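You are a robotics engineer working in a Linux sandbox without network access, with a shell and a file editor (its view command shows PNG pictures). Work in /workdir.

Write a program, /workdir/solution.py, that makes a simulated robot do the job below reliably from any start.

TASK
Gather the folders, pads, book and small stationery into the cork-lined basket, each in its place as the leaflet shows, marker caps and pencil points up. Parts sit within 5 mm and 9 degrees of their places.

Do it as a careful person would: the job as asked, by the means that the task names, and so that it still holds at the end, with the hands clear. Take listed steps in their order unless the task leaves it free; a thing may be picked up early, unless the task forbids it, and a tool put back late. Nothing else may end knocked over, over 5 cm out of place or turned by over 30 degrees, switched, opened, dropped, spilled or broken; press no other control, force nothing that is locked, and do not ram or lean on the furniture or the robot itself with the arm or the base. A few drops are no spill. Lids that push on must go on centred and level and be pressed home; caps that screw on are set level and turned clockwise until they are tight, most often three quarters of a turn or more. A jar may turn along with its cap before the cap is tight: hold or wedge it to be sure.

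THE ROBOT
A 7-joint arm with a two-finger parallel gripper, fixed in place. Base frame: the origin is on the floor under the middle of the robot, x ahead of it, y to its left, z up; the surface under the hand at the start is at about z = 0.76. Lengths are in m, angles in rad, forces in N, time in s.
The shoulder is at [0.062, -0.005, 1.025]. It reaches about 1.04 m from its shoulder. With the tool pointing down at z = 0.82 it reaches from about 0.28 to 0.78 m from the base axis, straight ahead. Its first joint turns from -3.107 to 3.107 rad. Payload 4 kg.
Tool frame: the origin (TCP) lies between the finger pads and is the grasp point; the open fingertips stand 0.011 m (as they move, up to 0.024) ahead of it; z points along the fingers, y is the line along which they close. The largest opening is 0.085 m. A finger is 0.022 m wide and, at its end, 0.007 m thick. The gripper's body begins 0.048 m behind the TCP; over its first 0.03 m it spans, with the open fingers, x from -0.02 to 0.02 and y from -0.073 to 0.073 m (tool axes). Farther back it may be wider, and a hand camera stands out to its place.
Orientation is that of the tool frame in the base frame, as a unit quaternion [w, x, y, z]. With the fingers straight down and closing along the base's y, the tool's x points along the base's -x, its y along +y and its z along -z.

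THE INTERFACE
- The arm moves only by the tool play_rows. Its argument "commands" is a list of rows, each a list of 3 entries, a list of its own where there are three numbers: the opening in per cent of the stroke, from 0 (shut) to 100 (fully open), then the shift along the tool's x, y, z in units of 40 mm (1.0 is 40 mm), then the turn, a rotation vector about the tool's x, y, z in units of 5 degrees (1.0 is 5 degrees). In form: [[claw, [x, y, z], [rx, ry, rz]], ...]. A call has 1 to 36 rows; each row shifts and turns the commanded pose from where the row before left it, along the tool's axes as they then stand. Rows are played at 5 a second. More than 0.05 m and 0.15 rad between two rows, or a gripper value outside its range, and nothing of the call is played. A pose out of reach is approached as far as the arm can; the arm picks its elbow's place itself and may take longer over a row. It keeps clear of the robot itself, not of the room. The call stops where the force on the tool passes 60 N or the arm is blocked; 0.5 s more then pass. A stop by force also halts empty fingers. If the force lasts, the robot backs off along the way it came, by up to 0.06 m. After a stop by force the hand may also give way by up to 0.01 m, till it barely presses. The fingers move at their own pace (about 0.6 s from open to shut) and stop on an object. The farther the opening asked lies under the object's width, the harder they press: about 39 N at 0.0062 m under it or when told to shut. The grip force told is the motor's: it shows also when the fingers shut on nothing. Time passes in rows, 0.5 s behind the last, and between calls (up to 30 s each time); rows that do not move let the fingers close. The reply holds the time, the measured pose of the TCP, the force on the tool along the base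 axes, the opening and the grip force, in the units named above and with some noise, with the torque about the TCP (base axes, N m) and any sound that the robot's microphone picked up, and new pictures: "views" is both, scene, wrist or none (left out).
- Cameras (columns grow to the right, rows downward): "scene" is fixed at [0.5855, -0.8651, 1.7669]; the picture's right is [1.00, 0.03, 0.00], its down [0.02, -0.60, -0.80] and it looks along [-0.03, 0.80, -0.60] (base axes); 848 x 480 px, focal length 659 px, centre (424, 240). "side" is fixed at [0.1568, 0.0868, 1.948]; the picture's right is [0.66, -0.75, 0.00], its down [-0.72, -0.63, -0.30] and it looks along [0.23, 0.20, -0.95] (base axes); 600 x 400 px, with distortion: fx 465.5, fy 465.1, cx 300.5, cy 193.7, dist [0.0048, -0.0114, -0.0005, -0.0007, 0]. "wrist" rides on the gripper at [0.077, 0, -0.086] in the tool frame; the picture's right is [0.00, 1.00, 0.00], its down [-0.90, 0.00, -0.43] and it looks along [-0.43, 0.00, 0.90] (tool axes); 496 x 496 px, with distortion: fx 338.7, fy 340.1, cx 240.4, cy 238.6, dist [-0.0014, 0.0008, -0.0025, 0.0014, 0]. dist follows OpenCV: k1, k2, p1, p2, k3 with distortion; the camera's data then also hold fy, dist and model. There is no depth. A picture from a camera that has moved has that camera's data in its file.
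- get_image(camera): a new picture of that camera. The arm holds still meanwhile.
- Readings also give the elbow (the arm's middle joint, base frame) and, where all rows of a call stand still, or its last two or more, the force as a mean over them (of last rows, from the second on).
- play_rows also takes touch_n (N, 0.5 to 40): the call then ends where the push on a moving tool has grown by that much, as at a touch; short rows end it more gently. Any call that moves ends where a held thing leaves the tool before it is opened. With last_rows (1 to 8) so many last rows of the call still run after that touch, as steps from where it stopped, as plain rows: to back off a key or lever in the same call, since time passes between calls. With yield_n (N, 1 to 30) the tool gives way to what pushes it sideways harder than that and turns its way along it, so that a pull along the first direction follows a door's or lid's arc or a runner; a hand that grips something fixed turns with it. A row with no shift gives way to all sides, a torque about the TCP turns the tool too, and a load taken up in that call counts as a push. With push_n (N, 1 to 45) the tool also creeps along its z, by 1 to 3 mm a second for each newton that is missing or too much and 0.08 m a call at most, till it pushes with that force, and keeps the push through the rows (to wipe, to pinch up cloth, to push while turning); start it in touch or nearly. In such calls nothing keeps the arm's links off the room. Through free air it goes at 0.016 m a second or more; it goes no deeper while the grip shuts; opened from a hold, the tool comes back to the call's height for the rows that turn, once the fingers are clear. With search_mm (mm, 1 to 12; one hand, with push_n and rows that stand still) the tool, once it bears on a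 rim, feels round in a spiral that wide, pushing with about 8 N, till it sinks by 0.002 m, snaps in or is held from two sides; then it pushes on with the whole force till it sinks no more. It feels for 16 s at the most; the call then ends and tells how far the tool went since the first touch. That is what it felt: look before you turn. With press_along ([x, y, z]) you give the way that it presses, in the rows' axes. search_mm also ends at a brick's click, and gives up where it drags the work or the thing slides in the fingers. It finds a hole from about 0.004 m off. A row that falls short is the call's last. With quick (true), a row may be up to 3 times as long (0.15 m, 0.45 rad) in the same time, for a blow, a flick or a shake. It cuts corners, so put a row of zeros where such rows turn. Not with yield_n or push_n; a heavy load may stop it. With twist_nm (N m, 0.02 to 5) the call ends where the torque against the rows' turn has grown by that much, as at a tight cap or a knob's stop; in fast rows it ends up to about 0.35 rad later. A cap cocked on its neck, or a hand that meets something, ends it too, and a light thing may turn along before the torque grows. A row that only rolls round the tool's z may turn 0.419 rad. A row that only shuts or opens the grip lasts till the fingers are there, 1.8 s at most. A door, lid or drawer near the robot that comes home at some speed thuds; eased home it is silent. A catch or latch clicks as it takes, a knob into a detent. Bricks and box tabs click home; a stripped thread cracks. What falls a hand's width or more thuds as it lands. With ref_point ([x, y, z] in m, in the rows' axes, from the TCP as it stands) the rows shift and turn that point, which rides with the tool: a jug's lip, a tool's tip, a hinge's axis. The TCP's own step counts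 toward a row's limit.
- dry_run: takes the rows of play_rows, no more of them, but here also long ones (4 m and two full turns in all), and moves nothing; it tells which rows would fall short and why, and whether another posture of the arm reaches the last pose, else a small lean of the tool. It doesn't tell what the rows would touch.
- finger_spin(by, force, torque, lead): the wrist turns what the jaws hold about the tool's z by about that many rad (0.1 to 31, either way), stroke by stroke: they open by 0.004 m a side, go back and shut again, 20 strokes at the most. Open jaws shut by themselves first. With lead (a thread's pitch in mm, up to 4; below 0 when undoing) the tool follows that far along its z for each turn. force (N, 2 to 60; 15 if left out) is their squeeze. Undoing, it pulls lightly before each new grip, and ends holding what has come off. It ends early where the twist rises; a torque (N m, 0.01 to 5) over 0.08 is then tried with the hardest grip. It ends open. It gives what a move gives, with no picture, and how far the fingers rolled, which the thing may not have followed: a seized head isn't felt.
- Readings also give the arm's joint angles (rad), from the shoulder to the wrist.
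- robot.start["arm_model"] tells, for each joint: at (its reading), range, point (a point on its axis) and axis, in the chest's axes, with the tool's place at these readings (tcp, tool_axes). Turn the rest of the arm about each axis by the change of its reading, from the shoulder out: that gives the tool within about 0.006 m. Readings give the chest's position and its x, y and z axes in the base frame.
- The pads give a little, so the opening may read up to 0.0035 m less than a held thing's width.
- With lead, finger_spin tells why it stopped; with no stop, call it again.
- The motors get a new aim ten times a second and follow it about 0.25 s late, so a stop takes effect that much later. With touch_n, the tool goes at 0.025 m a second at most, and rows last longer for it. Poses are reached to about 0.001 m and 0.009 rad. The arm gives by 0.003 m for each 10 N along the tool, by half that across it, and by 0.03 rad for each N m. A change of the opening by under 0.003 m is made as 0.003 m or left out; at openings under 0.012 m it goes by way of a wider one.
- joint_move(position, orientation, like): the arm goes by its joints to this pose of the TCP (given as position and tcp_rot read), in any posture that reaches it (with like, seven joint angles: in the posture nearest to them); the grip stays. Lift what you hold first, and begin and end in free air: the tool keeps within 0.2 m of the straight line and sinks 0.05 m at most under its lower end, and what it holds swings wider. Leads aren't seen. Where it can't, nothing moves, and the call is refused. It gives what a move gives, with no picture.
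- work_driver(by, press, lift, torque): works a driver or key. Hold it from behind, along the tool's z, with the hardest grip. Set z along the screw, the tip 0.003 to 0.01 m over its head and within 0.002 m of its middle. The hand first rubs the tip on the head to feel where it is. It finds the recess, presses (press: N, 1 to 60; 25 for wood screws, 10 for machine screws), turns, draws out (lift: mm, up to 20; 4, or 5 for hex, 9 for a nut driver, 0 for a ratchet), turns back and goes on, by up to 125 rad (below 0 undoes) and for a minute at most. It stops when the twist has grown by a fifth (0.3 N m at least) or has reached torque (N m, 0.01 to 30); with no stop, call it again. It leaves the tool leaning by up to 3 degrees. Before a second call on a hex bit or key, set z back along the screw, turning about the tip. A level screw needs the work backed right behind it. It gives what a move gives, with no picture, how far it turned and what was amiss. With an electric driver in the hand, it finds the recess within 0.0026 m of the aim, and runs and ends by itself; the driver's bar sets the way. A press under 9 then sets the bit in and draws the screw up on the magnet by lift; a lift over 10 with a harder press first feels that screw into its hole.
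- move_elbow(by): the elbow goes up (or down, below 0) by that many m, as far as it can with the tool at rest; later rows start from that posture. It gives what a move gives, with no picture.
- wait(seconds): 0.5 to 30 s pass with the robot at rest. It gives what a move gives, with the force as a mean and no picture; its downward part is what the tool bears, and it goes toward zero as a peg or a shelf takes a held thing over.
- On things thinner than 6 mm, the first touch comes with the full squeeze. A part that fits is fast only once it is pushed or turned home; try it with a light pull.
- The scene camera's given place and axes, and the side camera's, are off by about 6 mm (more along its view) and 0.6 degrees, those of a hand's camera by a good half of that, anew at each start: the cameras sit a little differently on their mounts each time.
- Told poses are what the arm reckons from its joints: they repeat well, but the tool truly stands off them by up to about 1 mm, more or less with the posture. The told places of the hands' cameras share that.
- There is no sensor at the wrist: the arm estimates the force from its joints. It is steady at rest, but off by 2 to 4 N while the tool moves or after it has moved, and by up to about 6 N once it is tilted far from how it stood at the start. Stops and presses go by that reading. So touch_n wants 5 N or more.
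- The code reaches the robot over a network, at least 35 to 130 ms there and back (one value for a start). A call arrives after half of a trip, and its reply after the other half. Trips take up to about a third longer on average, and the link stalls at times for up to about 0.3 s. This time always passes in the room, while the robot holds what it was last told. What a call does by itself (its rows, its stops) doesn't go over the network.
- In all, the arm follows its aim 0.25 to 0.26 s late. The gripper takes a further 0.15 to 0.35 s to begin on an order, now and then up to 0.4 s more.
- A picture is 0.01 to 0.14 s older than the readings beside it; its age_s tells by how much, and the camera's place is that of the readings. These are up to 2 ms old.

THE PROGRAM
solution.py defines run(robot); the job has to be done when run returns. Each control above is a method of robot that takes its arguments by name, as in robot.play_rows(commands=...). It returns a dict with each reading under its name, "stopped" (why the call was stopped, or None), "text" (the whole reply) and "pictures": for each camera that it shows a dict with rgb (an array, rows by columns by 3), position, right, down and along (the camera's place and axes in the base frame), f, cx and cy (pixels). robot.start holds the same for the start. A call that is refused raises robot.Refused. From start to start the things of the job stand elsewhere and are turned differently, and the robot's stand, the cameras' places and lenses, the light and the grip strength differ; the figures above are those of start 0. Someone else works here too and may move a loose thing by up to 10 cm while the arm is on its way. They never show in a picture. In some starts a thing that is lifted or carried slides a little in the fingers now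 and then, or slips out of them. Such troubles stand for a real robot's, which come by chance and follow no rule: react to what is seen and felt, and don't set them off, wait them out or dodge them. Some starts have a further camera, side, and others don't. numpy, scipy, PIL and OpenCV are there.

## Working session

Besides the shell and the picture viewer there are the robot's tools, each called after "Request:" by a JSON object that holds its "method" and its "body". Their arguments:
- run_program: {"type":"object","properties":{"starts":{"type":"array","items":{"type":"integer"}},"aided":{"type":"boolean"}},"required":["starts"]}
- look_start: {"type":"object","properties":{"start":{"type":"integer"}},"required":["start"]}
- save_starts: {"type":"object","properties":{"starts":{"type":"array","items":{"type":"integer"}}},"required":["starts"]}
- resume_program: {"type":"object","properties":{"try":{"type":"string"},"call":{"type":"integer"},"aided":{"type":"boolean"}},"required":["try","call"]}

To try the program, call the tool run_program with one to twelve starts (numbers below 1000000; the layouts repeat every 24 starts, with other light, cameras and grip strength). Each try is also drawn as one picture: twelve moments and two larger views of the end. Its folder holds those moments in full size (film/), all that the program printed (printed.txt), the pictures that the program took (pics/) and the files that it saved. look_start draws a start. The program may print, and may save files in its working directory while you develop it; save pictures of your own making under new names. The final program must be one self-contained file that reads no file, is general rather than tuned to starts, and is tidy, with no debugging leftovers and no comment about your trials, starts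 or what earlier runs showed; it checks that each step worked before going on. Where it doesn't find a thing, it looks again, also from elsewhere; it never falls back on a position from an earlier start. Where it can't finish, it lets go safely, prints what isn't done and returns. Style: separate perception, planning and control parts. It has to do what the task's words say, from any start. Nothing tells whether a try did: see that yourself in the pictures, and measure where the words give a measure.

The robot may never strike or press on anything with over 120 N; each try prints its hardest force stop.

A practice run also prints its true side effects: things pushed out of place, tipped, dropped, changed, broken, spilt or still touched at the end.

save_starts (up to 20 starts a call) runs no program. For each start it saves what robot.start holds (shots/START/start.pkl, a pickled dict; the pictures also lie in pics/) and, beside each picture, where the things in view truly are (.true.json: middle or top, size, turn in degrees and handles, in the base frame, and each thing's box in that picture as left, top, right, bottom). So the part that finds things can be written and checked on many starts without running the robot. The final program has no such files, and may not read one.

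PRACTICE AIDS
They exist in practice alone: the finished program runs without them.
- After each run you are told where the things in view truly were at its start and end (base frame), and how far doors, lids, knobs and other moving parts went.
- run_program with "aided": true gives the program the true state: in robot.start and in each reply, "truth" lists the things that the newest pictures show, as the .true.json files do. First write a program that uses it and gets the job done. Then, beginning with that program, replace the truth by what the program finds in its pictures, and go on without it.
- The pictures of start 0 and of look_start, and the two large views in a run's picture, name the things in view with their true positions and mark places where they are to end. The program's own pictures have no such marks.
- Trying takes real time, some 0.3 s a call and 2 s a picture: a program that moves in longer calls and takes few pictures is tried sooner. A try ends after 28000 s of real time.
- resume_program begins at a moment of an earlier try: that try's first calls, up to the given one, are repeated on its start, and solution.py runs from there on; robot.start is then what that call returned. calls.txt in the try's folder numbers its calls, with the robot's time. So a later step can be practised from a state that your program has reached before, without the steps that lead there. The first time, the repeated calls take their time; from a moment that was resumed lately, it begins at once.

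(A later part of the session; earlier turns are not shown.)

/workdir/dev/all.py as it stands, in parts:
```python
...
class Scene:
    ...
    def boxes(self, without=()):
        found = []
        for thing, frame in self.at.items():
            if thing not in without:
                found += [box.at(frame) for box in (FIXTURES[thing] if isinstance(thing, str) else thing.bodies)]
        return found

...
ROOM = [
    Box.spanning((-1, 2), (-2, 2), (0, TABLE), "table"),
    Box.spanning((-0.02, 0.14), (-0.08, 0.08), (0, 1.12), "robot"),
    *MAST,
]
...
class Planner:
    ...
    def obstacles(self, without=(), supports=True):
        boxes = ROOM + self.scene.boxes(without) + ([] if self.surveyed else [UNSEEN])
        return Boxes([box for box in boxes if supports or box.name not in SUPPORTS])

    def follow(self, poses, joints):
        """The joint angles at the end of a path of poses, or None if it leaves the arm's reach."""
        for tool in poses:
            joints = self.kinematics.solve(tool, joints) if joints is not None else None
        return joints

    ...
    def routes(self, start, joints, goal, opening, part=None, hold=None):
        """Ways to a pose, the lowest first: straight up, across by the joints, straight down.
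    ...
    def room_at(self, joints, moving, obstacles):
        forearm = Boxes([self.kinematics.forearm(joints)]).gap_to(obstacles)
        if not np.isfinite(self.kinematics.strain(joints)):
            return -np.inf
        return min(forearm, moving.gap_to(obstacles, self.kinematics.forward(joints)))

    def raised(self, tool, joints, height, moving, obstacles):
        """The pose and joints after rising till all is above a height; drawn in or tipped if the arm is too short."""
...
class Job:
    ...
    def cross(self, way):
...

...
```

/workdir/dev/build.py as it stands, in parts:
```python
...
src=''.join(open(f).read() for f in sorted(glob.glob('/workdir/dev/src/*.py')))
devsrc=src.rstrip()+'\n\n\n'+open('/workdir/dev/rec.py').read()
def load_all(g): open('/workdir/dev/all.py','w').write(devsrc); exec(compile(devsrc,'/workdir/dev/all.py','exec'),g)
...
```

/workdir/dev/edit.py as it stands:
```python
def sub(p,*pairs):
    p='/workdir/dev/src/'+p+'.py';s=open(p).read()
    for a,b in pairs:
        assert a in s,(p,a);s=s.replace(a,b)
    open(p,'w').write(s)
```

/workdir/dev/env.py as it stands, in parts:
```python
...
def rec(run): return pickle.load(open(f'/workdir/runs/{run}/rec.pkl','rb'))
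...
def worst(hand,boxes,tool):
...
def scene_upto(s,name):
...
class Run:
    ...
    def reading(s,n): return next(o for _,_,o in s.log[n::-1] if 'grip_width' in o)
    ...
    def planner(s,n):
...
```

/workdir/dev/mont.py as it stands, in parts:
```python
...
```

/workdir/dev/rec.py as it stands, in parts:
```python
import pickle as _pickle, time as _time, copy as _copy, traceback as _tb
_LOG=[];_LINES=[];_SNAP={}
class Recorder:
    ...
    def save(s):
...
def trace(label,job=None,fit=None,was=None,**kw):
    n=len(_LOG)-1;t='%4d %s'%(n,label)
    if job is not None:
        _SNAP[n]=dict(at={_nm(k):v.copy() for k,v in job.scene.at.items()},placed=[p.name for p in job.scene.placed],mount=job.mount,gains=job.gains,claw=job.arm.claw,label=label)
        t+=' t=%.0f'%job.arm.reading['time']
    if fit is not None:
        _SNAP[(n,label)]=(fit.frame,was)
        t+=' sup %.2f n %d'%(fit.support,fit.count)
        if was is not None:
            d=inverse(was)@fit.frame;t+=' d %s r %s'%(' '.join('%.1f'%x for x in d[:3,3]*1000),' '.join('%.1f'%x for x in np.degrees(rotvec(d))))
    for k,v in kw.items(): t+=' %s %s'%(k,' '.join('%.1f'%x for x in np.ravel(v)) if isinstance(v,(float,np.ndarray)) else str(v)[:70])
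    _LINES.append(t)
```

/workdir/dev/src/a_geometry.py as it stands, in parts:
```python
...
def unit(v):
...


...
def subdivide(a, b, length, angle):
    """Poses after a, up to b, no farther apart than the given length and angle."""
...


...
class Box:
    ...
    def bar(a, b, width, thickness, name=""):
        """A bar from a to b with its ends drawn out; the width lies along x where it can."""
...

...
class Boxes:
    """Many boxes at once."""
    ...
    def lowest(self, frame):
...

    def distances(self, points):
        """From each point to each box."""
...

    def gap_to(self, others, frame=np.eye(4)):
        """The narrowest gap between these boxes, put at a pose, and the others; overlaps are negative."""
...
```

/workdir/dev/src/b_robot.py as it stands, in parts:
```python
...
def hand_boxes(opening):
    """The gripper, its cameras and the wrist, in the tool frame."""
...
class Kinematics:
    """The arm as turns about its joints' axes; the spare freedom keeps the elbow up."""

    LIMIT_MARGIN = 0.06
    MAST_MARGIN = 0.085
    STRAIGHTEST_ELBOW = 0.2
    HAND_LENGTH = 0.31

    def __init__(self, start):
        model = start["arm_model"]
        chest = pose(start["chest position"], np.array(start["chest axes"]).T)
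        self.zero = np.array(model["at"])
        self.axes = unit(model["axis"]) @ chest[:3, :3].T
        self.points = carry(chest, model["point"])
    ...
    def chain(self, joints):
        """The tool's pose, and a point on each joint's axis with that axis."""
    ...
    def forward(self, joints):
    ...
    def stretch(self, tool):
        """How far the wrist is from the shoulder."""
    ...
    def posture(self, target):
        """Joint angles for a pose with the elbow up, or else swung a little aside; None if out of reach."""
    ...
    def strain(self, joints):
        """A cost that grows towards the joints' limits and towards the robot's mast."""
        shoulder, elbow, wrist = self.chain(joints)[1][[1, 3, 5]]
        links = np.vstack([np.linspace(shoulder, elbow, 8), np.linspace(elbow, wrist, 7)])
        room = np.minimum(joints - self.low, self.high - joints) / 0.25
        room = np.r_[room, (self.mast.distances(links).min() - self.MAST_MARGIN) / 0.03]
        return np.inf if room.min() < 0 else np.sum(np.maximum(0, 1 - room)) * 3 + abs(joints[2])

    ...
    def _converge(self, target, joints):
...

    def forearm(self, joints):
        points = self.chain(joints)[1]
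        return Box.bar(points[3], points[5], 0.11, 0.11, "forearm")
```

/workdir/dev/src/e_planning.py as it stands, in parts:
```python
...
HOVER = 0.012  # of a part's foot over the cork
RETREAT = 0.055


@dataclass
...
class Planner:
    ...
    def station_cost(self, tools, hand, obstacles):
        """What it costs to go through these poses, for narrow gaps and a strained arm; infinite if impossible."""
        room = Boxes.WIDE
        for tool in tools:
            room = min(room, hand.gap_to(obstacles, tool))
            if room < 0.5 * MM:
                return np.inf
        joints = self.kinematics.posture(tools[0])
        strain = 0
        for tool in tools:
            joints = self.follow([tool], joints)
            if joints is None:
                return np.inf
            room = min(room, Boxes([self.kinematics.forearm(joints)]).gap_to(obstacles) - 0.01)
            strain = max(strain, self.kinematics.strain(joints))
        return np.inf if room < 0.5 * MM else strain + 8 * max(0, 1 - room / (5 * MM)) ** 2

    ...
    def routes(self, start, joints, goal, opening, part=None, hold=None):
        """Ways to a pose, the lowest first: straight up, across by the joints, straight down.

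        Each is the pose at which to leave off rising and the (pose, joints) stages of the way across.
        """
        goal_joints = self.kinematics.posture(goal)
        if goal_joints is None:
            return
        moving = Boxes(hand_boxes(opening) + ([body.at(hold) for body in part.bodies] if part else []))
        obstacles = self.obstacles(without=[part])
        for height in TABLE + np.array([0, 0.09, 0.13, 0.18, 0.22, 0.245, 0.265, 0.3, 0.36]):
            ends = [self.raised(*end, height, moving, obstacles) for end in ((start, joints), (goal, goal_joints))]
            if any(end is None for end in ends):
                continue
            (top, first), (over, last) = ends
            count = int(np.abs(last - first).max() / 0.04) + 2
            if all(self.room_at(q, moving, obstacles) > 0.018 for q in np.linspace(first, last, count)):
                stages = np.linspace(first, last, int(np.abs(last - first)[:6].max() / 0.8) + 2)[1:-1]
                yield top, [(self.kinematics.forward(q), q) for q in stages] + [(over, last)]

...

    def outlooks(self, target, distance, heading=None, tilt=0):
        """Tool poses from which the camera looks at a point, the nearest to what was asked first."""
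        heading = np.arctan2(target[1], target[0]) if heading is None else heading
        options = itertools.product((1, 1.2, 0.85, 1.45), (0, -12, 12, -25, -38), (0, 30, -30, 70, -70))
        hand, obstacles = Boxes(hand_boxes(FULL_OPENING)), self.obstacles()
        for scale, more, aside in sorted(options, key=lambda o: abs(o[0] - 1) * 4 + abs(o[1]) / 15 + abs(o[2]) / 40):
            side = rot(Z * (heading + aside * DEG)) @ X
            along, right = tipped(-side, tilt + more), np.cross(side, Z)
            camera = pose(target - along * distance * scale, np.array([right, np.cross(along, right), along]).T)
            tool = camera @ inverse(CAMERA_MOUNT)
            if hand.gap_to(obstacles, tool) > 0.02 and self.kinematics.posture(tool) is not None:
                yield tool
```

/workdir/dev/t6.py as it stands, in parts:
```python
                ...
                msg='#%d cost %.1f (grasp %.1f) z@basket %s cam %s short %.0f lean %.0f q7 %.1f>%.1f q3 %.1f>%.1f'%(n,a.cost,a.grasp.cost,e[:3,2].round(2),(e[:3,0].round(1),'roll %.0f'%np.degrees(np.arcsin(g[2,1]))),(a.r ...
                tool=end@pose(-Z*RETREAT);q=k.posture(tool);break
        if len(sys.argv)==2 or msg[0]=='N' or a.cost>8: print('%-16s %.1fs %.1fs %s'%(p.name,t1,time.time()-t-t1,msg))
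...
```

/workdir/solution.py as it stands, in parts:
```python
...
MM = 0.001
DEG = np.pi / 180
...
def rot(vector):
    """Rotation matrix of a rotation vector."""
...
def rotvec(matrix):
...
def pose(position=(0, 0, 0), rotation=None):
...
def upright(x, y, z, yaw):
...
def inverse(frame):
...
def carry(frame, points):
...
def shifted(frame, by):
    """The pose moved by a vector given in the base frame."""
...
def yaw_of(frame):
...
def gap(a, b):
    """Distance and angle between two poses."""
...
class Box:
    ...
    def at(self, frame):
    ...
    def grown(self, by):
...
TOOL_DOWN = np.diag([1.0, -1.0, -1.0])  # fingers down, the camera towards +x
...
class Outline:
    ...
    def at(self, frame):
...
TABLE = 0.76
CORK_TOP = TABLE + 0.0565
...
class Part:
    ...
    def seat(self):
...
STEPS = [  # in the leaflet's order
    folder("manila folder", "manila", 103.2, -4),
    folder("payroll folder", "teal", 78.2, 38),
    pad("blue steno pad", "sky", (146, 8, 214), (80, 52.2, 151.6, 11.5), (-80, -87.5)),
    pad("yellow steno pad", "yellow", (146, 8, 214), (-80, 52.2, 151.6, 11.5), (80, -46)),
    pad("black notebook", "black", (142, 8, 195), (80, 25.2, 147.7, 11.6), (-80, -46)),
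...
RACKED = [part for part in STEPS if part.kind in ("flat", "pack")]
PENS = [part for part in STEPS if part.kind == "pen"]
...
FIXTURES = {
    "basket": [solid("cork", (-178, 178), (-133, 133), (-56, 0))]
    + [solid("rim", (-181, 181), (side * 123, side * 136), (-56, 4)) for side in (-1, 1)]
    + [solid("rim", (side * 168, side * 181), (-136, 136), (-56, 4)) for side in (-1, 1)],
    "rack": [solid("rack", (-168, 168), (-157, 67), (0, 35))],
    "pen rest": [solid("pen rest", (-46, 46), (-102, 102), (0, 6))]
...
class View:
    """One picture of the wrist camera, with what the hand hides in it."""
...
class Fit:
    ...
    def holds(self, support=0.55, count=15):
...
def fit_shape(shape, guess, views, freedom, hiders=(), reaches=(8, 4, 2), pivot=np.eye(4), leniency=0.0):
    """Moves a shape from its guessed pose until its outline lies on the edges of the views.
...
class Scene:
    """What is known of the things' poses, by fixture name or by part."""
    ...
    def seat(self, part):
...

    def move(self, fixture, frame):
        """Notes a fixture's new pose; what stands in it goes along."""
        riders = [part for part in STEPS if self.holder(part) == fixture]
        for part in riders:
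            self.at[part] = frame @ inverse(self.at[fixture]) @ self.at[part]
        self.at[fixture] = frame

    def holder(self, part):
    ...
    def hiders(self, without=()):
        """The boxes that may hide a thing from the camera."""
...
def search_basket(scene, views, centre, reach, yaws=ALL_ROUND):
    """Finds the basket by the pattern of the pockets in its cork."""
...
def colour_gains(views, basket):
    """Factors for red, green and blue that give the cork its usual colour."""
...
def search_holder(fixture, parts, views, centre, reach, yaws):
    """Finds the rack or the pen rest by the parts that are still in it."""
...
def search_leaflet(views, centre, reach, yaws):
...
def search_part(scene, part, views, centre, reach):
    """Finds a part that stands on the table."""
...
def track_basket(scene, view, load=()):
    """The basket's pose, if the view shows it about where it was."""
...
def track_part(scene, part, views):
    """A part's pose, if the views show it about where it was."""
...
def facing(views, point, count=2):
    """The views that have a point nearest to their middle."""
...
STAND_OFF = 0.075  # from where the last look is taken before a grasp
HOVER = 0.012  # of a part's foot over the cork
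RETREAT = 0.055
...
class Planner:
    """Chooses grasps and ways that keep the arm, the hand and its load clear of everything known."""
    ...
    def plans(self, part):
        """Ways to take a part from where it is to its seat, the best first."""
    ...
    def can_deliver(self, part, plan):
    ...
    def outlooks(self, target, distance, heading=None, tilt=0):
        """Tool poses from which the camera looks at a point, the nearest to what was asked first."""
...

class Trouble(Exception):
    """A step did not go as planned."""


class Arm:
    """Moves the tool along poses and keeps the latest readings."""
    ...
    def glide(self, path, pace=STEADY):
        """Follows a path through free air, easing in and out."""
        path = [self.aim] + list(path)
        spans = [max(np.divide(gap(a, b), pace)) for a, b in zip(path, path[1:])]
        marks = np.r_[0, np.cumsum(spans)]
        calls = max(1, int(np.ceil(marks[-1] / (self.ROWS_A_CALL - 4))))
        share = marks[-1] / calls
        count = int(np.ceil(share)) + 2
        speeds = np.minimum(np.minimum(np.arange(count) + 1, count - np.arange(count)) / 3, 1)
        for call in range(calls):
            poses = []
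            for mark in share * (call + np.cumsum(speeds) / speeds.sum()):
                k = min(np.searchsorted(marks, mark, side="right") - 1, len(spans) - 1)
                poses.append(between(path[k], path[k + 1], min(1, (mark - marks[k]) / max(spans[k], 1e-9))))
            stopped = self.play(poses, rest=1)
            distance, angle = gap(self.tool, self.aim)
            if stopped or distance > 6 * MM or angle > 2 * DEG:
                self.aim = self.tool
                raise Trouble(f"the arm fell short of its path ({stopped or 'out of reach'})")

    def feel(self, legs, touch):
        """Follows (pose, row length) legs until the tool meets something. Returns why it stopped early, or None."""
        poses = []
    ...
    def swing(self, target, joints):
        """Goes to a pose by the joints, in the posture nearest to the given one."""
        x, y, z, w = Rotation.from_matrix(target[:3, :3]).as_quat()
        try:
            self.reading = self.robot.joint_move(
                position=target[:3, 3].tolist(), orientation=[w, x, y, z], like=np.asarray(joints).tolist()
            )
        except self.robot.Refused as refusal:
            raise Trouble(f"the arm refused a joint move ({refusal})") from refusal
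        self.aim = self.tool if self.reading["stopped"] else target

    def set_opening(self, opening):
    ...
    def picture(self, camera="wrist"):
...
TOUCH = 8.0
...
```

View /workdir/dev/a.png

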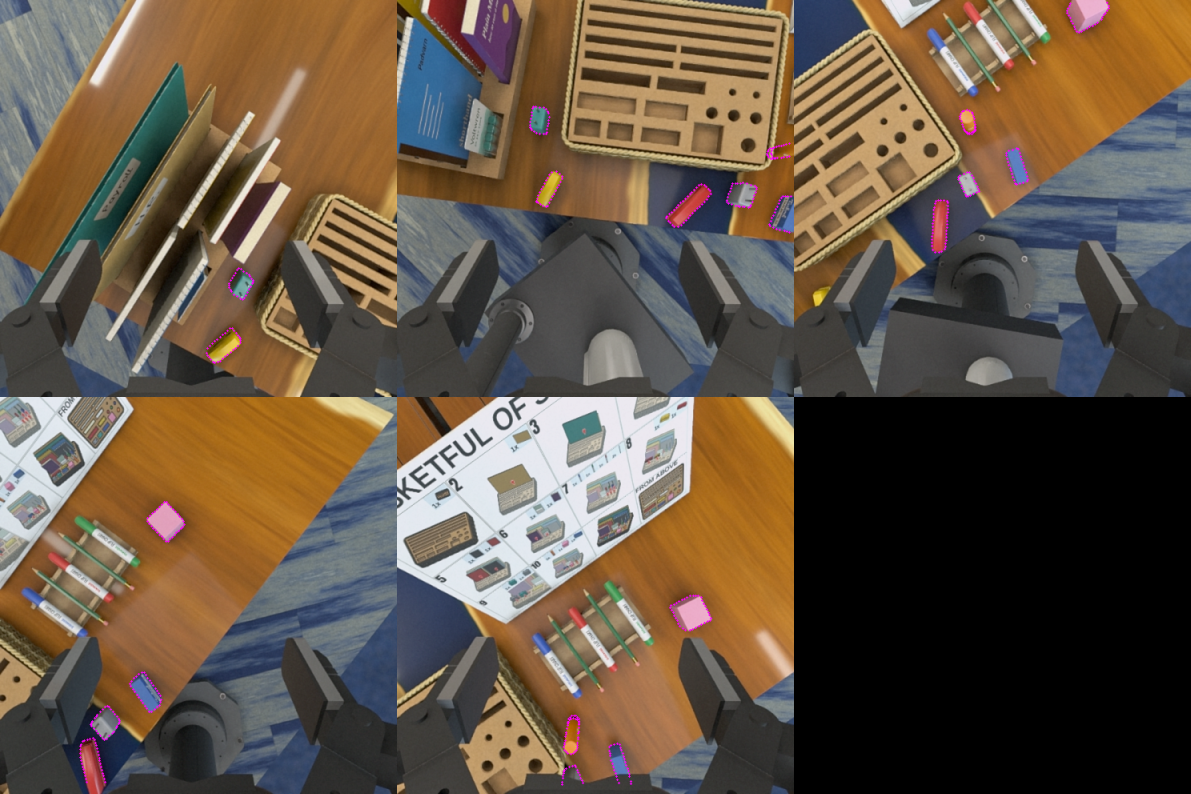

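```bash
cd /workdir && sed -i 's/q=k.posture(tool);break/q=P.follow([tool],k.posture(end));break/' dev/t6.py && cat > dev/src/g_job.py <<'EOF'
class Pilot:
    """Takes the hand about the scene along planned ways, and takes the pictures."""

    def __init__(self, arm, planner):
        self.arm, self.planner = arm, planner
        self.mount, self.gains = np.eye(4), (1, 1, 1)
        self.load = self.hold = None  # the part in the hand, and its pose in the tool frame

    def look(self):
        view = View(self.arm.picture(), self.arm.opening, self.mount, self.gains)
        self.arm.aim = view.tool
        return view

    def ways(self, goal):
        return self.planner.routes(self.arm.aim, self.arm.joints, goal, self.arm.opening, self.load, self.hold)

    def go_over(self, goal):
        """Goes to where the way down to a pose begins."""
        for tried in range(4):
            way = next(itertools.islice(self.ways(goal), tried, None), None)
            if way is None:
                break
            try:
                self.arm.glide([way[0]])
                for target, joints in way[1]:
                    self.arm.swing(target, joints)
                return
            except OutOfReach as trouble:
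                trace("reach", why=trouble)  #DEV
                continue
        raise Trouble("there is no free way")

    def lower(self, goal):
        if self.arm.feel([(goal, 0.02)], 1.5 * TOUCH):
            raise Trouble("the way down was not free")

    def go(self, goal):
        self.go_over(goal)
        self.lower(goal)

    def view_of(self, target, distance, heading=None, tilt=0):
        """A view of a point, as a list that is empty if the arm finds no place to look from."""
        for tool in itertools.islice(self.planner.outlooks(target, distance, heading, tilt), 6):
            if any(self.ways(tool)):
                self.go(tool)
                return [self.look()]
        return []


# ======================================================================================
# The job
# ======================================================================================

SURVEY = [(-0.38, 0.02), (-0.12, -0.18), (0.17, -0.18), (0.44, -0.15), (0.38, 0.1)]  # in the basket's frame
WIDER_SURVEY = [(-0.35, -0.2), (0.6, -0.05), (0.3, -0.3), (-0.45, 0.2), (0.05, 0.25), (0.0, -0.3)]


class Scout:
    """Goes looking for things and notes them in the scene."""

    def __init__(self, pilot, scene):
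        self.pilot, self.scene = pilot, scene

    def find_basket(self):
        for azimuth in np.array([20, -20, 55, 0, 40, -50, 85]) * DEG:
            centre = rot(Z * azimuth) @ X * 0.55 + Z * CORK_TOP
            views = self.pilot.view_of(centre, 0.5)
            found = search_basket(self.scene, views, centre, 0.25) if views else None
            if found and found.holds(0.75, 200) and self.calibrate(views, found.frame):
                return
        raise Trouble("the basket was not found")

    def calibrate(self, views, basket):
        """Learns the camera's mount and colour cast from views round the basket."""
        middle = basket[:3, 3]
        azimuth = np.arctan2(middle[1], middle[0])
        for roll in np.array([-90, 0, 90]) * DEG:
            self.pilot.go(pose((*middle[:2], TABLE + 0.31), rot(Z * (azimuth + roll)) @ TOOL_DOWN))
            views.append(self.pilot.look())
        views += self.pilot.view_of(middle, 0.4, azimuth + np.pi, 35)
        mount, found = calibrate(views, basket)
        trace("calibrate", mount=np.r_[mount[:3, 3], rotvec(mount)] * 1000, fit=found)  #DEV
        if found.holds(0.75):
            self.pilot.mount, self.pilot.gains = mount, colour_gains(views, found.frame)
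            self.scene.at["basket"] = found.frame
        return found.holds(0.75)

    def survey(self):
        basket, views = self.scene.at["basket"], []
        for spots in [SURVEY] + [[spot] for spot in WIDER_SURVEY]:
            for spot in spots:
                views += self.pilot.view_of(carry(basket, (*spot, 0)), 0.45)
            if self.find_things(views):
                break

    def find_things(self, views):
        """Searches the views for whatever is not known yet; tells whether all is known now."""
        scene, basket = self.scene, self.scene.at["basket"]
        for fixture, parts, side in (("rack", RACKED, -0.36), ("pen rest", PENS, 0.34)):
            if fixture not in scene.at:
                centre, yaws = carry(basket, X * side), yaw_of(basket) + np.arange(30, 151, 2) * DEG
                found = search_holder(fixture, parts, facing(views, centre), centre, 0.25, yaws)
                trace(fixture, fit=found)  #DEV
                if found.holds(0.4):
                    scene.at[fixture] = found.frame
                    scene.at.update({part: found.frame @ part.home for part in parts})
        if "leaflet" not in scene.at:
            found = search_leaflet(views, carry(basket, (0.35, 0.2, 0)), 0.25, yaw_of(basket) + np.arange(-50, 51, 3) * DEG)
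            trace("leaflet", fit=found)  #DEV
            if found.holds(0.7):
                scene.at["leaflet"] = found.frame
        for part in STEPS:
            if part.kind == "small" and part not in scene.at:
                found = search_part(scene, part, views, carry(basket, (0.1, -0.1, 0)), 0.55)
                trace(part.name, fit=found)  #DEV
                if found.holds(0.4, 40):
                    scene.at[part] = found.frame
        return len(scene.at) == len(STEPS) + len(FIXTURES)

    def find_again(self, part, centre):
        """Looks for a part, and for what it stands in, round where it was last known."""
        scene, views = self.scene, []
        holder = scene.holder(part)
        for aside in ((0, 0, 0), (0.07, 0.07, 0), (-0.07, -0.07, 0), (0.1, -0.1, 0), (-0.1, 0.1, 0)):
            views += self.pilot.view_of(centre + aside, 0.38)
            if holder:
                parts = [other for other in STEPS if scene.holder(other) == holder]
                yaws = yaw_of(scene.at[holder]) + np.arange(-50, 51, 2) * DEG
                found = search_holder(holder, parts, views, scene.at[holder][:3, 3], 0.15, yaws)
            else:
                found = search_part(scene, part, views, centre, 0.2)
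            trace(part.name, fit=found, was=scene.at.get(holder or part))  #DEV
            if found.holds(0.45, 50):
                scene.move(holder or part, found.frame)
                return
        raise Trouble("it was not found")

    def find_basket_again(self):
        scene, views = self.scene, []
        for aside in ((0, -0.05, 0), (0.1, -0.05, 0), (-0.1, -0.05, 0)):
            basket = scene.at["basket"]
            views += self.pilot.view_of(carry(basket, aside), 0.5)
            found = search_basket(scene, views, basket[:3, 3], 0.15, yaw_of(basket) + np.arange(-50, 51, 2) * DEG)
            trace("basket", fit=found, was=basket)  #DEV
            if found.holds(0.75, 150):
                scene.move("basket", found.frame)
                return
        raise Trouble("the basket was not found again")


class Job:
    ATTEMPTS = 4

    def __init__(self, robot):
        self.arm, self.scene = Arm(robot), Scene()
        self.planner = Planner(self.arm.kinematics, self.scene)
        self.pilot = Pilot(self.arm, self.planner)
        self.scout = Scout(self.pilot, self.scene)

    def run(self):
        self.arm.glide([shifted(self.arm.aim, Z * max(0.01, TABLE + 0.39 - self.arm.aim[2, 3]))])
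        self.scout.find_basket()
        self.scout.survey()
        self.planner.surveyed = True
        for part in STEPS:
            try:
                self.stow(part)
            except Trouble as trouble:
                print(f"{part.name}: {trouble}")
                if self.pilot.load:
                    return
        self.pilot.view_of(self.scene.at["basket"][:3, 3], 0.5)
        trace("==== end", job=self)  #DEV

    def stow(self, part):
        for _ in range(self.ATTEMPTS):
            trace("==== " + part.name, job=self)  #DEV
            try:
                if self.pilot.load is None:
                    plan = self.approach(part)
                    self.take(part, plan)
                self.bring(part, plan)
                self.insert(part, plan)
                self.let_go(part, plan)
                return
            except Trouble as trouble:
                trace("TROUBLE", why=trouble)  #DEV
                self.arm.picture("scene")  #DEV
                self.recover(part)
        raise Trouble("it went wrong too often")

    def recover(self, part):
        if self.pilot.load and self.arm.opening > 3 * MM:
            self.arm.glide([shifted(self.arm.aim, Z * 0.02)])
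            self.scout.find_basket_again()
            return
        if self.pilot.load:
            self.scene.at[part] = upright(*self.arm.tool[:2, 3], TABLE, 0)
            self.pilot.load = self.pilot.hold = None
            self.arm.set_opening(0.04)
            self.pilot.look()  #DEV
        if part not in self.scene.at:
            raise Trouble("it was not found")
        self.scout.find_again(part, carry(self.scene.at[part], Z * part.size[2] / 2))

    def choose(self, part):
        """The best plan for a part for which there are free ways."""
        for plan in itertools.islice(self.planner.plans(part) if part in self.scene.at else [], 40):
            stand_off = self.scene.at[part] @ plan.take @ pose(-Z * STAND_OFF)
            if any(self.pilot.ways(stand_off)) and self.planner.can_deliver(part, plan):
                return plan, stand_off
        raise Trouble("there is no way to take it")

    def approach(self, part):
        """Brings the open hand before a part and makes sure of where the part is."""
        plan, stand_off = self.choose(part)
        trace("plan", cost=plan.cost, short=(plan.release[2, 3] + part.depth) * 1000, lean=np.degrees(np.arccos(plan.release[2, 2])))  #DEV
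        self.pilot.go_over(stand_off)
        self.arm.set_opening(plan.grasp.wide)
        self.pilot.lower(stand_off)
        found = track_part(self.scene, part, [self.pilot.look()])
        trace("track", fit=found, was=self.scene.at[part])  #DEV
        if not found.holds(0.35):
            raise Trouble("it is not where it was")
        self.scene.at[part] = found.frame
        return plan

    def take(self, part, plan):
        tool = self.scene.at[part] @ plan.take
        self.arm.glide([tool @ pose(-Z * 0.05)])
        if self.arm.feel([(tool @ pose(-Z * 0.03), 0.01), (tool, 0.003)], TOUCH):
            self.arm.glide([tool @ pose(-Z * STAND_OFF)])
            raise Trouble("the fingers met something")
        self.arm.set_opening(0)
        trace("grip", width=self.arm.opening * 1000, want=plan.grasp.width * 1000, force=self.arm.force)  #DEV
        if abs(self.arm.opening - plan.grasp.width) > 4.5 * MM:
            self.arm.set_opening(plan.grasp.wide)
            self.arm.glide([tool @ pose(-Z * STAND_OFF)])
            raise Trouble("the fingers did not close on it")
        self.pilot.load, self.pilot.hold = part, inverse(plan.grasp.tool)
        self.pilot.look()  #DEV
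        del self.scene.at[part]
        self.arm.glide([shifted(tool, Z * plan.lift)], Arm.GENTLE)

    def over_seat(self, plan):
        """The tool's pose with the held part over its pocket."""
        end = self.scene.at["basket"] @ plan.release
        return shifted(end, Z * (self.scene.at["basket"][2, 3] + HOVER - end[2, 3])) @ inverse(self.pilot.hold)

    def bring(self, part, plan):
        self.pilot.go(self.over_seat(plan))
        for _ in range(3):
            view, hold = self.pilot.look(), self.pilot.hold
            basket = track_basket(self.scene, view, [body.at(view.tool @ hold).grown(MM) for body in part.bodies])
            trace("basket", fit=basket, was=self.scene.at["basket"])  #DEV
            if basket.count >= 100:
                if not basket.holds(0.6):
                    raise Trouble("the basket is not where it was")
                self.scene.move("basket", basket.frame)
            goal = self.over_seat(plan)
            distance, angle = gap(goal @ hold, view.tool @ hold)
            self.arm.glide([goal], Arm.GENTLE)
            if distance < 3 * MM and angle < 2 * DEG:
                break

    def insert(self, part, plan):
        basket = self.scene.at["basket"]
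        for offset in np.array([(0, 0), (0, 1), (0, -1), (2, 0), (-2, 0), (0, 2), (0, -2)]) * 1.3 * MM:
            aside = basket[:3, :2] @ offset
            over = shifted(self.over_seat(plan), aside)
            end = shifted(basket @ plan.release @ inverse(self.pilot.hold), aside + Z * 0.3 * MM)
            mouth = shifted(over, -Z * min(HOVER + 3 * MM, over[2, 3] - end[2, 3]))
            stopped = self.arm.feel([(shifted(over, -Z * (HOVER - 4 * MM)), 4 * MM), (mouth, MM), (end, 2 * MM)], TOUCH)
            sunk = basket[2, 3] - (self.arm.tool @ self.pilot.hold)[2, 3]
            trace("insert", offset=offset * 1000, sunk=sunk * 1000, force=self.arm.force, stopped=bool(stopped))  #DEV
            if not stopped or sunk > 6 * MM:
                return
            self.arm.glide([shifted(self.arm.aim, Z * 6 * MM)], Arm.GENTLE)
        raise Trouble("it does not go into its pocket")

    def let_go(self, part, plan):
        self.arm.set_opening(plan.grasp.ajar)
        self.pilot.load = self.pilot.hold = None
        self.scene.at[part] = self.scene.seat(part)
        self.scene.placed.add(part)
        self.arm.glide([self.arm.aim @ pose(-Z * RETREAT)], Arm.GENTLE)
        view = self.pilot.look()
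        found = fit_shape(part.shape, self.scene.at[part], [view], (0.002, 0.002, 0.01, 0.04, 0.02, 0.03), self.scene.hiders([part, "basket"]) + [FIXTURES["basket"][0].at(self.scene.at["basket"])], (14, 7, 3, 2))
        trace("seated", fit=found, was=self.scene.at[part])  #DEV


def run(robot):
    robot = Recorder(robot)  #DEV
    try:
        Job(robot).run()
    except Trouble as trouble:
        print(f"Not done: {trouble}.")
    finally:  #DEV
        robot.save()  #DEV
EOF
python3 - <<'EOF'
import sys;sys.path.insert(0,'dev')
from edit import sub
sub('f_control',('''class Trouble(Exception):
    """A step did not go as planned."""
''','''TOUCH = 8.0  # newtons


class Trouble(Exception):
    """A step did not go as planned."""


class OutOfReach(Trouble):
    """The arm could not get to a pose."""
'''),('''            distance, angle = gap(self.tool, self.aim)
            if stopped or distance > 6 * MM or angle > 2 * DEG:
                self.aim = self.tool
                raise Trouble(f"the arm fell short of its path ({stopped or 'out of reach'})")
''','''            distance, angle = gap(self.tool, self.aim)
            if stopped:
                raise Trouble(f"the arm was stopped ({stopped})")
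            if distance > 6 * MM or angle > 2 * DEG:
                self.aim = self.tool
                raise OutOfReach("the arm fell short of its path")
'''),('''            raise Trouble(f"the arm refused a joint move ({refusal})") from refusal
        self.aim = self.tool if self.reading["stopped"] else target
''','''            raise OutOfReach(f"the arm refused a joint move ({refusal})") from refusal
        self.aim = self.tool if self.reading["stopped"] else target
        if self.reading["stopped"]:
            raise Trouble(f"the arm was stopped ({self.reading['stopped']})")
'''),('''        path = [self.aim] + list(path)
''','''        path = [self.aim] + list(path)
        if len(path) == 2 and max(np.divide(gap(*path), pace)) < 0.01:
            return
'''))
sub('d3_scene',('''    def move(self, fixture, frame):
        """Notes a fixture's new pose; what stands in it goes along."""
        riders = [part for part in STEPS if self.holder(part) == fixture]
        for part in riders:
            self.at[part] = frame @ inverse(self.at[fixture]) @ self.at[part]
        self.at[fixture] = frame
''','''    def move(self, thing, frame):
        """Notes a thing's new pose; what stands in it goes along."""
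        for part in [part for part in STEPS if self.holder(part) == thing]:
            self.at[part] = frame @ inverse(self.at[thing]) @ self.at[part]
        self.at[thing] = frame
'''))
s=open('dev/rec.py').read()
s=s.replace("t+=' t=%.0f'%job.arm.reading['time']","t+=' t=%.0f wall %.0f cpu %.0f'%(job.arm.reading['time'],_time.time()-_T0,_time.process_time())").replace("_LOG=[];","_T0=_time.time();_LOG=[];").replace("mount=job.mount,gains=job.gains","mount=job.pilot.mount,gains=job.pilot.gains")
open('dev/rec.py','w').write(s)
EOF
python3 dev/t6.py 0 1 5 8; python3 dev/build.py; python3 -m pyflakes solution.py 2>&1 | head
```

```text
start 0
start 1
book             0.0s 47.9s NO ROUTE False True
left pencil      0.0s 16.7s NO ROUTE False True
right pencil     0.0s 11.3s NO ROUTE False True
red marker       0.0s 17.8s NO ROUTE False False
green marker     0.0s 14.0s NO ROUTE False True
blue marker      0.0s 21.0s NO ROUTE False True
yellow stapler   0.0s 6.6s NO ROUTE False True
red stapler      0.0s 42.4s NO ROUTE False True
teal charger     0.0s 54.0s NO ROUTE False True
grey charger     0.0s 51.0s NO ROUTE False True
glue stick       0.0s 36.4s NO ROUTE False True
pink cube        0.0s 29.8s NO ROUTE False True
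staple box       0.0s 54.0s NO ROUTE False True
start 5
staple box not found
start 8
red stapler      0.0s 2.2s #0 cost 8.6 (grasp 2.4) z@basket [ 0.    0.31 -0.95] cam (array([ 1.,  0., -0.]), 'roll 7') short 5 lean 18 q7 1.7>-1.9 q3 0.0>0.0
python3.13: No module named pyflakes
```

```bash
cd /workdir && cat > dev/t11.py <<'EOF'
from env import *
k,sc,P,p=scene_upto(1,'battery pack')
a=next(P.plans(p));end=sc.at['basket']@a.release@a.grasp.tool;q=k.posture(end);print(q,k.strain(q),end[:3,3],end[:3,2])
tool=end@pose(-Z*RETREAT);q=P.follow([tool],q);print(q,k.strain(q))
for dz in (.05,.1,.15,.2,.25):
    j=k._converge(shifted(tool,Z*dz),q.copy());print(dz,j,k.strain(j),k.chain(j)[1][3])
EOF
python3 dev/t11.py
```

```text
[-0.1375  0.4182  0.      2.2381 -0.323   0.1467 -2.6934] 0.2090031963065364 [ 0.4807 -0.0425  0.8405] [ 0.3421 -0.0005 -0.9397]
[-0.1462  0.2567  0.      2.2276 -0.1601  0.3153 -2.8527] 1.3824911290022186
0.05 [-0.1459  0.1505  0.      2.1429 -0.1017  0.5044 -2.9162] 2.0625577465000564 [ 0.1217 -0.0144  1.4409]
0.1 [-0.1462  0.0698  0.      2.0411 -0.0781  0.6865 -2.9446] 2.5658749047085285 [ 0.0883 -0.0095  1.4446]
0.15 [-0.1463  0.013   0.      1.9243 -0.0653  0.8596 -2.9623] 3.8645830969641897 [ 0.0647 -0.006   1.4456]
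0.2 [-0.1464 -0.0219  0.      1.7933 -0.058   1.0249 -2.9745] 4.397011547360768 [ 0.0502 -0.0039  1.4455]
0.25 [-0.1463 -0.0359  0.      1.6462 -0.0534  1.1861 -2.9849] 4.607958168779833 [ 0.0443 -0.003   1.4454]
```

```bash
cd /workdir && cat >> dev/t11.py <<'EOF'
k,sc,P,b=scene_upto(1,'book');a=next(P.plans(b));goal=sc.at[b]@a.take@pose(-Z*STAND_OFF);gq=k.posture(goal)
moving=Boxes(hand_boxes(a.grasp.wide));obs=P.obstacles()
print(worst(hand_boxes(a.grasp.wide),ROOM+sc.boxes(),tool))
for h in TABLE+np.array([0,.13,.22,.265,.3]):
    e=[P.raised(*x,h,moving,obs) for x in ((tool,q),(goal,gq))];print(h,[x is not None for x in e])
    if all(x is not None for x in e): print(np.array([P.room_at(j,moving,obs) for j in np.linspace(e[0][1],e[1][1],12)]))
EOF
python3 dev/t11.py | tail -n +8
```

```text
19.6 pad/battery pack
0.76 [True, True]
[ 0.0196 -0.0049 -0.0051 -0.0225 -0.019  -0.0172 -0.0105 -0.0019  0.0151  0.03    0.03    0.03  ]
0.89 [True, True]
[ 0.0196  0.0062 -0.003  -0.0186 -0.013  -0.0139 -0.0065 -0.0042  0.018   0.03    0.03    0.03  ]
0.98 [True, True]
[0.0234 0.03   0.03   0.0208 0.0197 0.0187 0.0193 0.0134 0.0204 0.03   0.03   0.03  ]
1.025 [True, True]
[0.0067 0.0124 0.0278 0.03   0.03   0.03   0.03   0.03   0.03   0.03   0.03   0.03  ]
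1.06 [True, True]
[0.0103 0.0107 0.0126 0.03   0.03   0.03   0.03   0.03   0.03   0.03   0.03   0.03  ]
```

```bash
cd /workdir && python3 - <<'EOF'
import sys;sys.path.insert(0,'dev')
from edit import sub
sub('b_robot',('''        shoulder, elbow, wrist = self.chain(joints)[1][[1, 3, 5]]
        links = np.vstack([np.linspace(shoulder, elbow, 8), np.linspace(elbow, wrist, 7)])
        room = np.minimum(joints - self.low, self.high - joints) / 0.25
        room = np.r_[room, (self.mast.distances(links).min() - self.MAST_MARGIN) / 0.03]
''','''        room = np.minimum(joints - self.low, self.high - joints) / 0.25
        room = np.r_[room, (self.clearance(joints, self.mast) - self.MAST_MARGIN) / 0.02]
'''),('''    def forearm(self, joints):
        points = self.chain(joints)[1]
        return Box.bar(points[3], points[5], 0.11, 0.11, "forearm")
''','''    def clearance(self, joints, obstacles):
        """The gap between obstacles and the links from the middle of the upper arm to the wrist."""
        shoulder, elbow, wrist = self.chain(joints)[1][[1, 3, 5]]
        links = np.vstack([np.linspace((shoulder + elbow) / 2, elbow, 5), np.linspace(elbow, wrist, 8)])
        return obstacles.distances(links).min() - self.LINK_RADIUS
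'''),("    MAST_MARGIN = 0.085\n","    LINK_RADIUS = 0.055\n    MAST_MARGIN = 0.03\n"))
s=open('dev/src/e_planning.py').read()
a=s.index('            ends = [self.raised(');b=s.index('    def outlooks(')
s=s[:a]+'''            ends = [list(itertools.islice(self.raised(*end, height, moving, obstacles), 2))
                    for end in ((start, joints), (goal, goal_joints))]
            for (top, first), (over, last) in itertools.product(*ends):
                count = int(np.abs(last - first).max() / 0.04) + 2
                if all(self.is_free(q, moving, obstacles) for q in np.linspace(first, last, count)):
                    stages = np.linspace(first, last, int(np.abs(last - first)[:6].max() / 0.8) + 2)[1:-1]
                    yield top, [(self.kinematics.forward(q), q) for q in stages] + [(over, last)]
                    break

    def is_free(self, joints, moving, obstacles):
        return (moving.gap_to(obstacles, self.kinematics.forward(joints)) > BERTH
                and self.kinematics.clearance(joints, obstacles) > BERTH and np.isfinite(self.kinematics.strain(joints)))

    def raised(self, tool, joints, height, moving, obstacles):
        """Poses and joints after rising till all is above a height; drawn in or out, or tipped, where need be."""
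        if moving.lowest(tool) >= height:
            yield tool, joints
            return
        least = min(moving.gap_to(obstacles, tool) - 0.5 * MM, 3 * MM)
        inwards = unit((self.kinematics.shoulder - tool[:3, 3]) * [1, 1, 0])
        edgewise = unit(np.cross(tool[:3, 1], Z))
        edgewise *= np.sign(edgewise @ inwards)
        reaches = (0.05, 0.1, 0.15, 0.22, 0.3) if self.kinematics.stretch(tool) > 0.45 else (-0.06, -0.12)
        pulls = [0 * Z] + [way * reach for reach in reaches for way in (inwards, edgewise)]
        for tip, pull in itertools.product(np.array([0, 12, 24]) * DEG, pulls):
            top = pose(tool[:3, 3] + pull, rot(np.cross(Z, edgewise) * tip) @ tool[:3, :3])
            top = shifted(top, Z * (height - moving.lowest(top)))
            if self.kinematics.stretch(top) < max(0.72, self.kinematics.stretch(tool)):
                path = subdivide(tool, top, 0.02, 0.1)
                if moving.gap_to(obstacles, top) > BERTH and all(moving.gap_to(obstacles, step) > least for step in path):
                    last = self.follow(path, joints)
                    if last is not None:
                        yield top, last

'''+s[b:]
s=s.replace("RETREAT = 0.055\n","RETREAT = 0.055\nBERTH = 0.018  # kept round the hand and its load while the arm swings\n")
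s=s.replace("Boxes([self.kinematics.forearm(joints)]).gap_to(obstacles) - 0.01)","self.kinematics.clearance(joints, obstacles) - 0.01)")
open('dev/src/e_planning.py','w').write(s)
EOF
time python3 dev/t6.py 0 1 3 5 8 10; python3 dev/build.py
```

```text
start 0
start 1
yellow stapler   0.0s 1.5s #0 cost 15.1 (grasp 5.0) z@basket [ 0.    0.37 -0.93] cam (array([-0. ,  0.9,  0.4]), 'roll 0') short 10 lean 22 q7 -0.4>1.6 q3 0.0>0.0
red stapler      0.0s 4.7s #0 cost 8.5 (grasp 3.1) z@basket [ 0.17  0.3  -0.94] cam (array([-1. ,  0.1, -0.2]), 'roll -0') short 6 lean 18 q7 0.7>0.4 q3 0.0>0.0
start 3
battery pack     0.0s 0.0s NO PLAN
yellow stapler   0.0s 1.6s #0 cost 11.7 (grasp 5.7) z@basket [-0.    0.44 -0.9 ] cam (array([-0. , -0.9, -0.4]), 'roll -0') short 9 lean 16 q7 -2.2>-1.4 q3 0.0>0.0
start 5
staple box not found
start 8
payroll folder   0.0s 2.8s #1 cost 9.9 (grasp 2.7) z@basket [ 0.34  0.   -0.94] cam (array([-0.9, -0. , -0.3]), 'roll -2') short 4 lean 0 q7 2.0>1.4 q3 -0.5>0.0
red stapler      0.0s 2.4s #0 cost 8.6 (grasp 2.4) z@basket [ 0.    0.31 -0.95] cam (array([ 1.,  0., -0.]), 'roll 7') short 5 lean 18 q7 1.7>-1.9 q3 0.0>0.0
start 10
battery pack     0.0s 0.8s #0 cost 9.2 (grasp 1.3) z@basket [ 0.    0.48 -0.87] cam (array([-0. ,  0.9,  0.5]), 'roll -0') short 13 lean 4 q7 1.9>0.1 q3 0.0>0.0
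real	2m24.348s
user	2m24.216s
sys	0m0.048s
```

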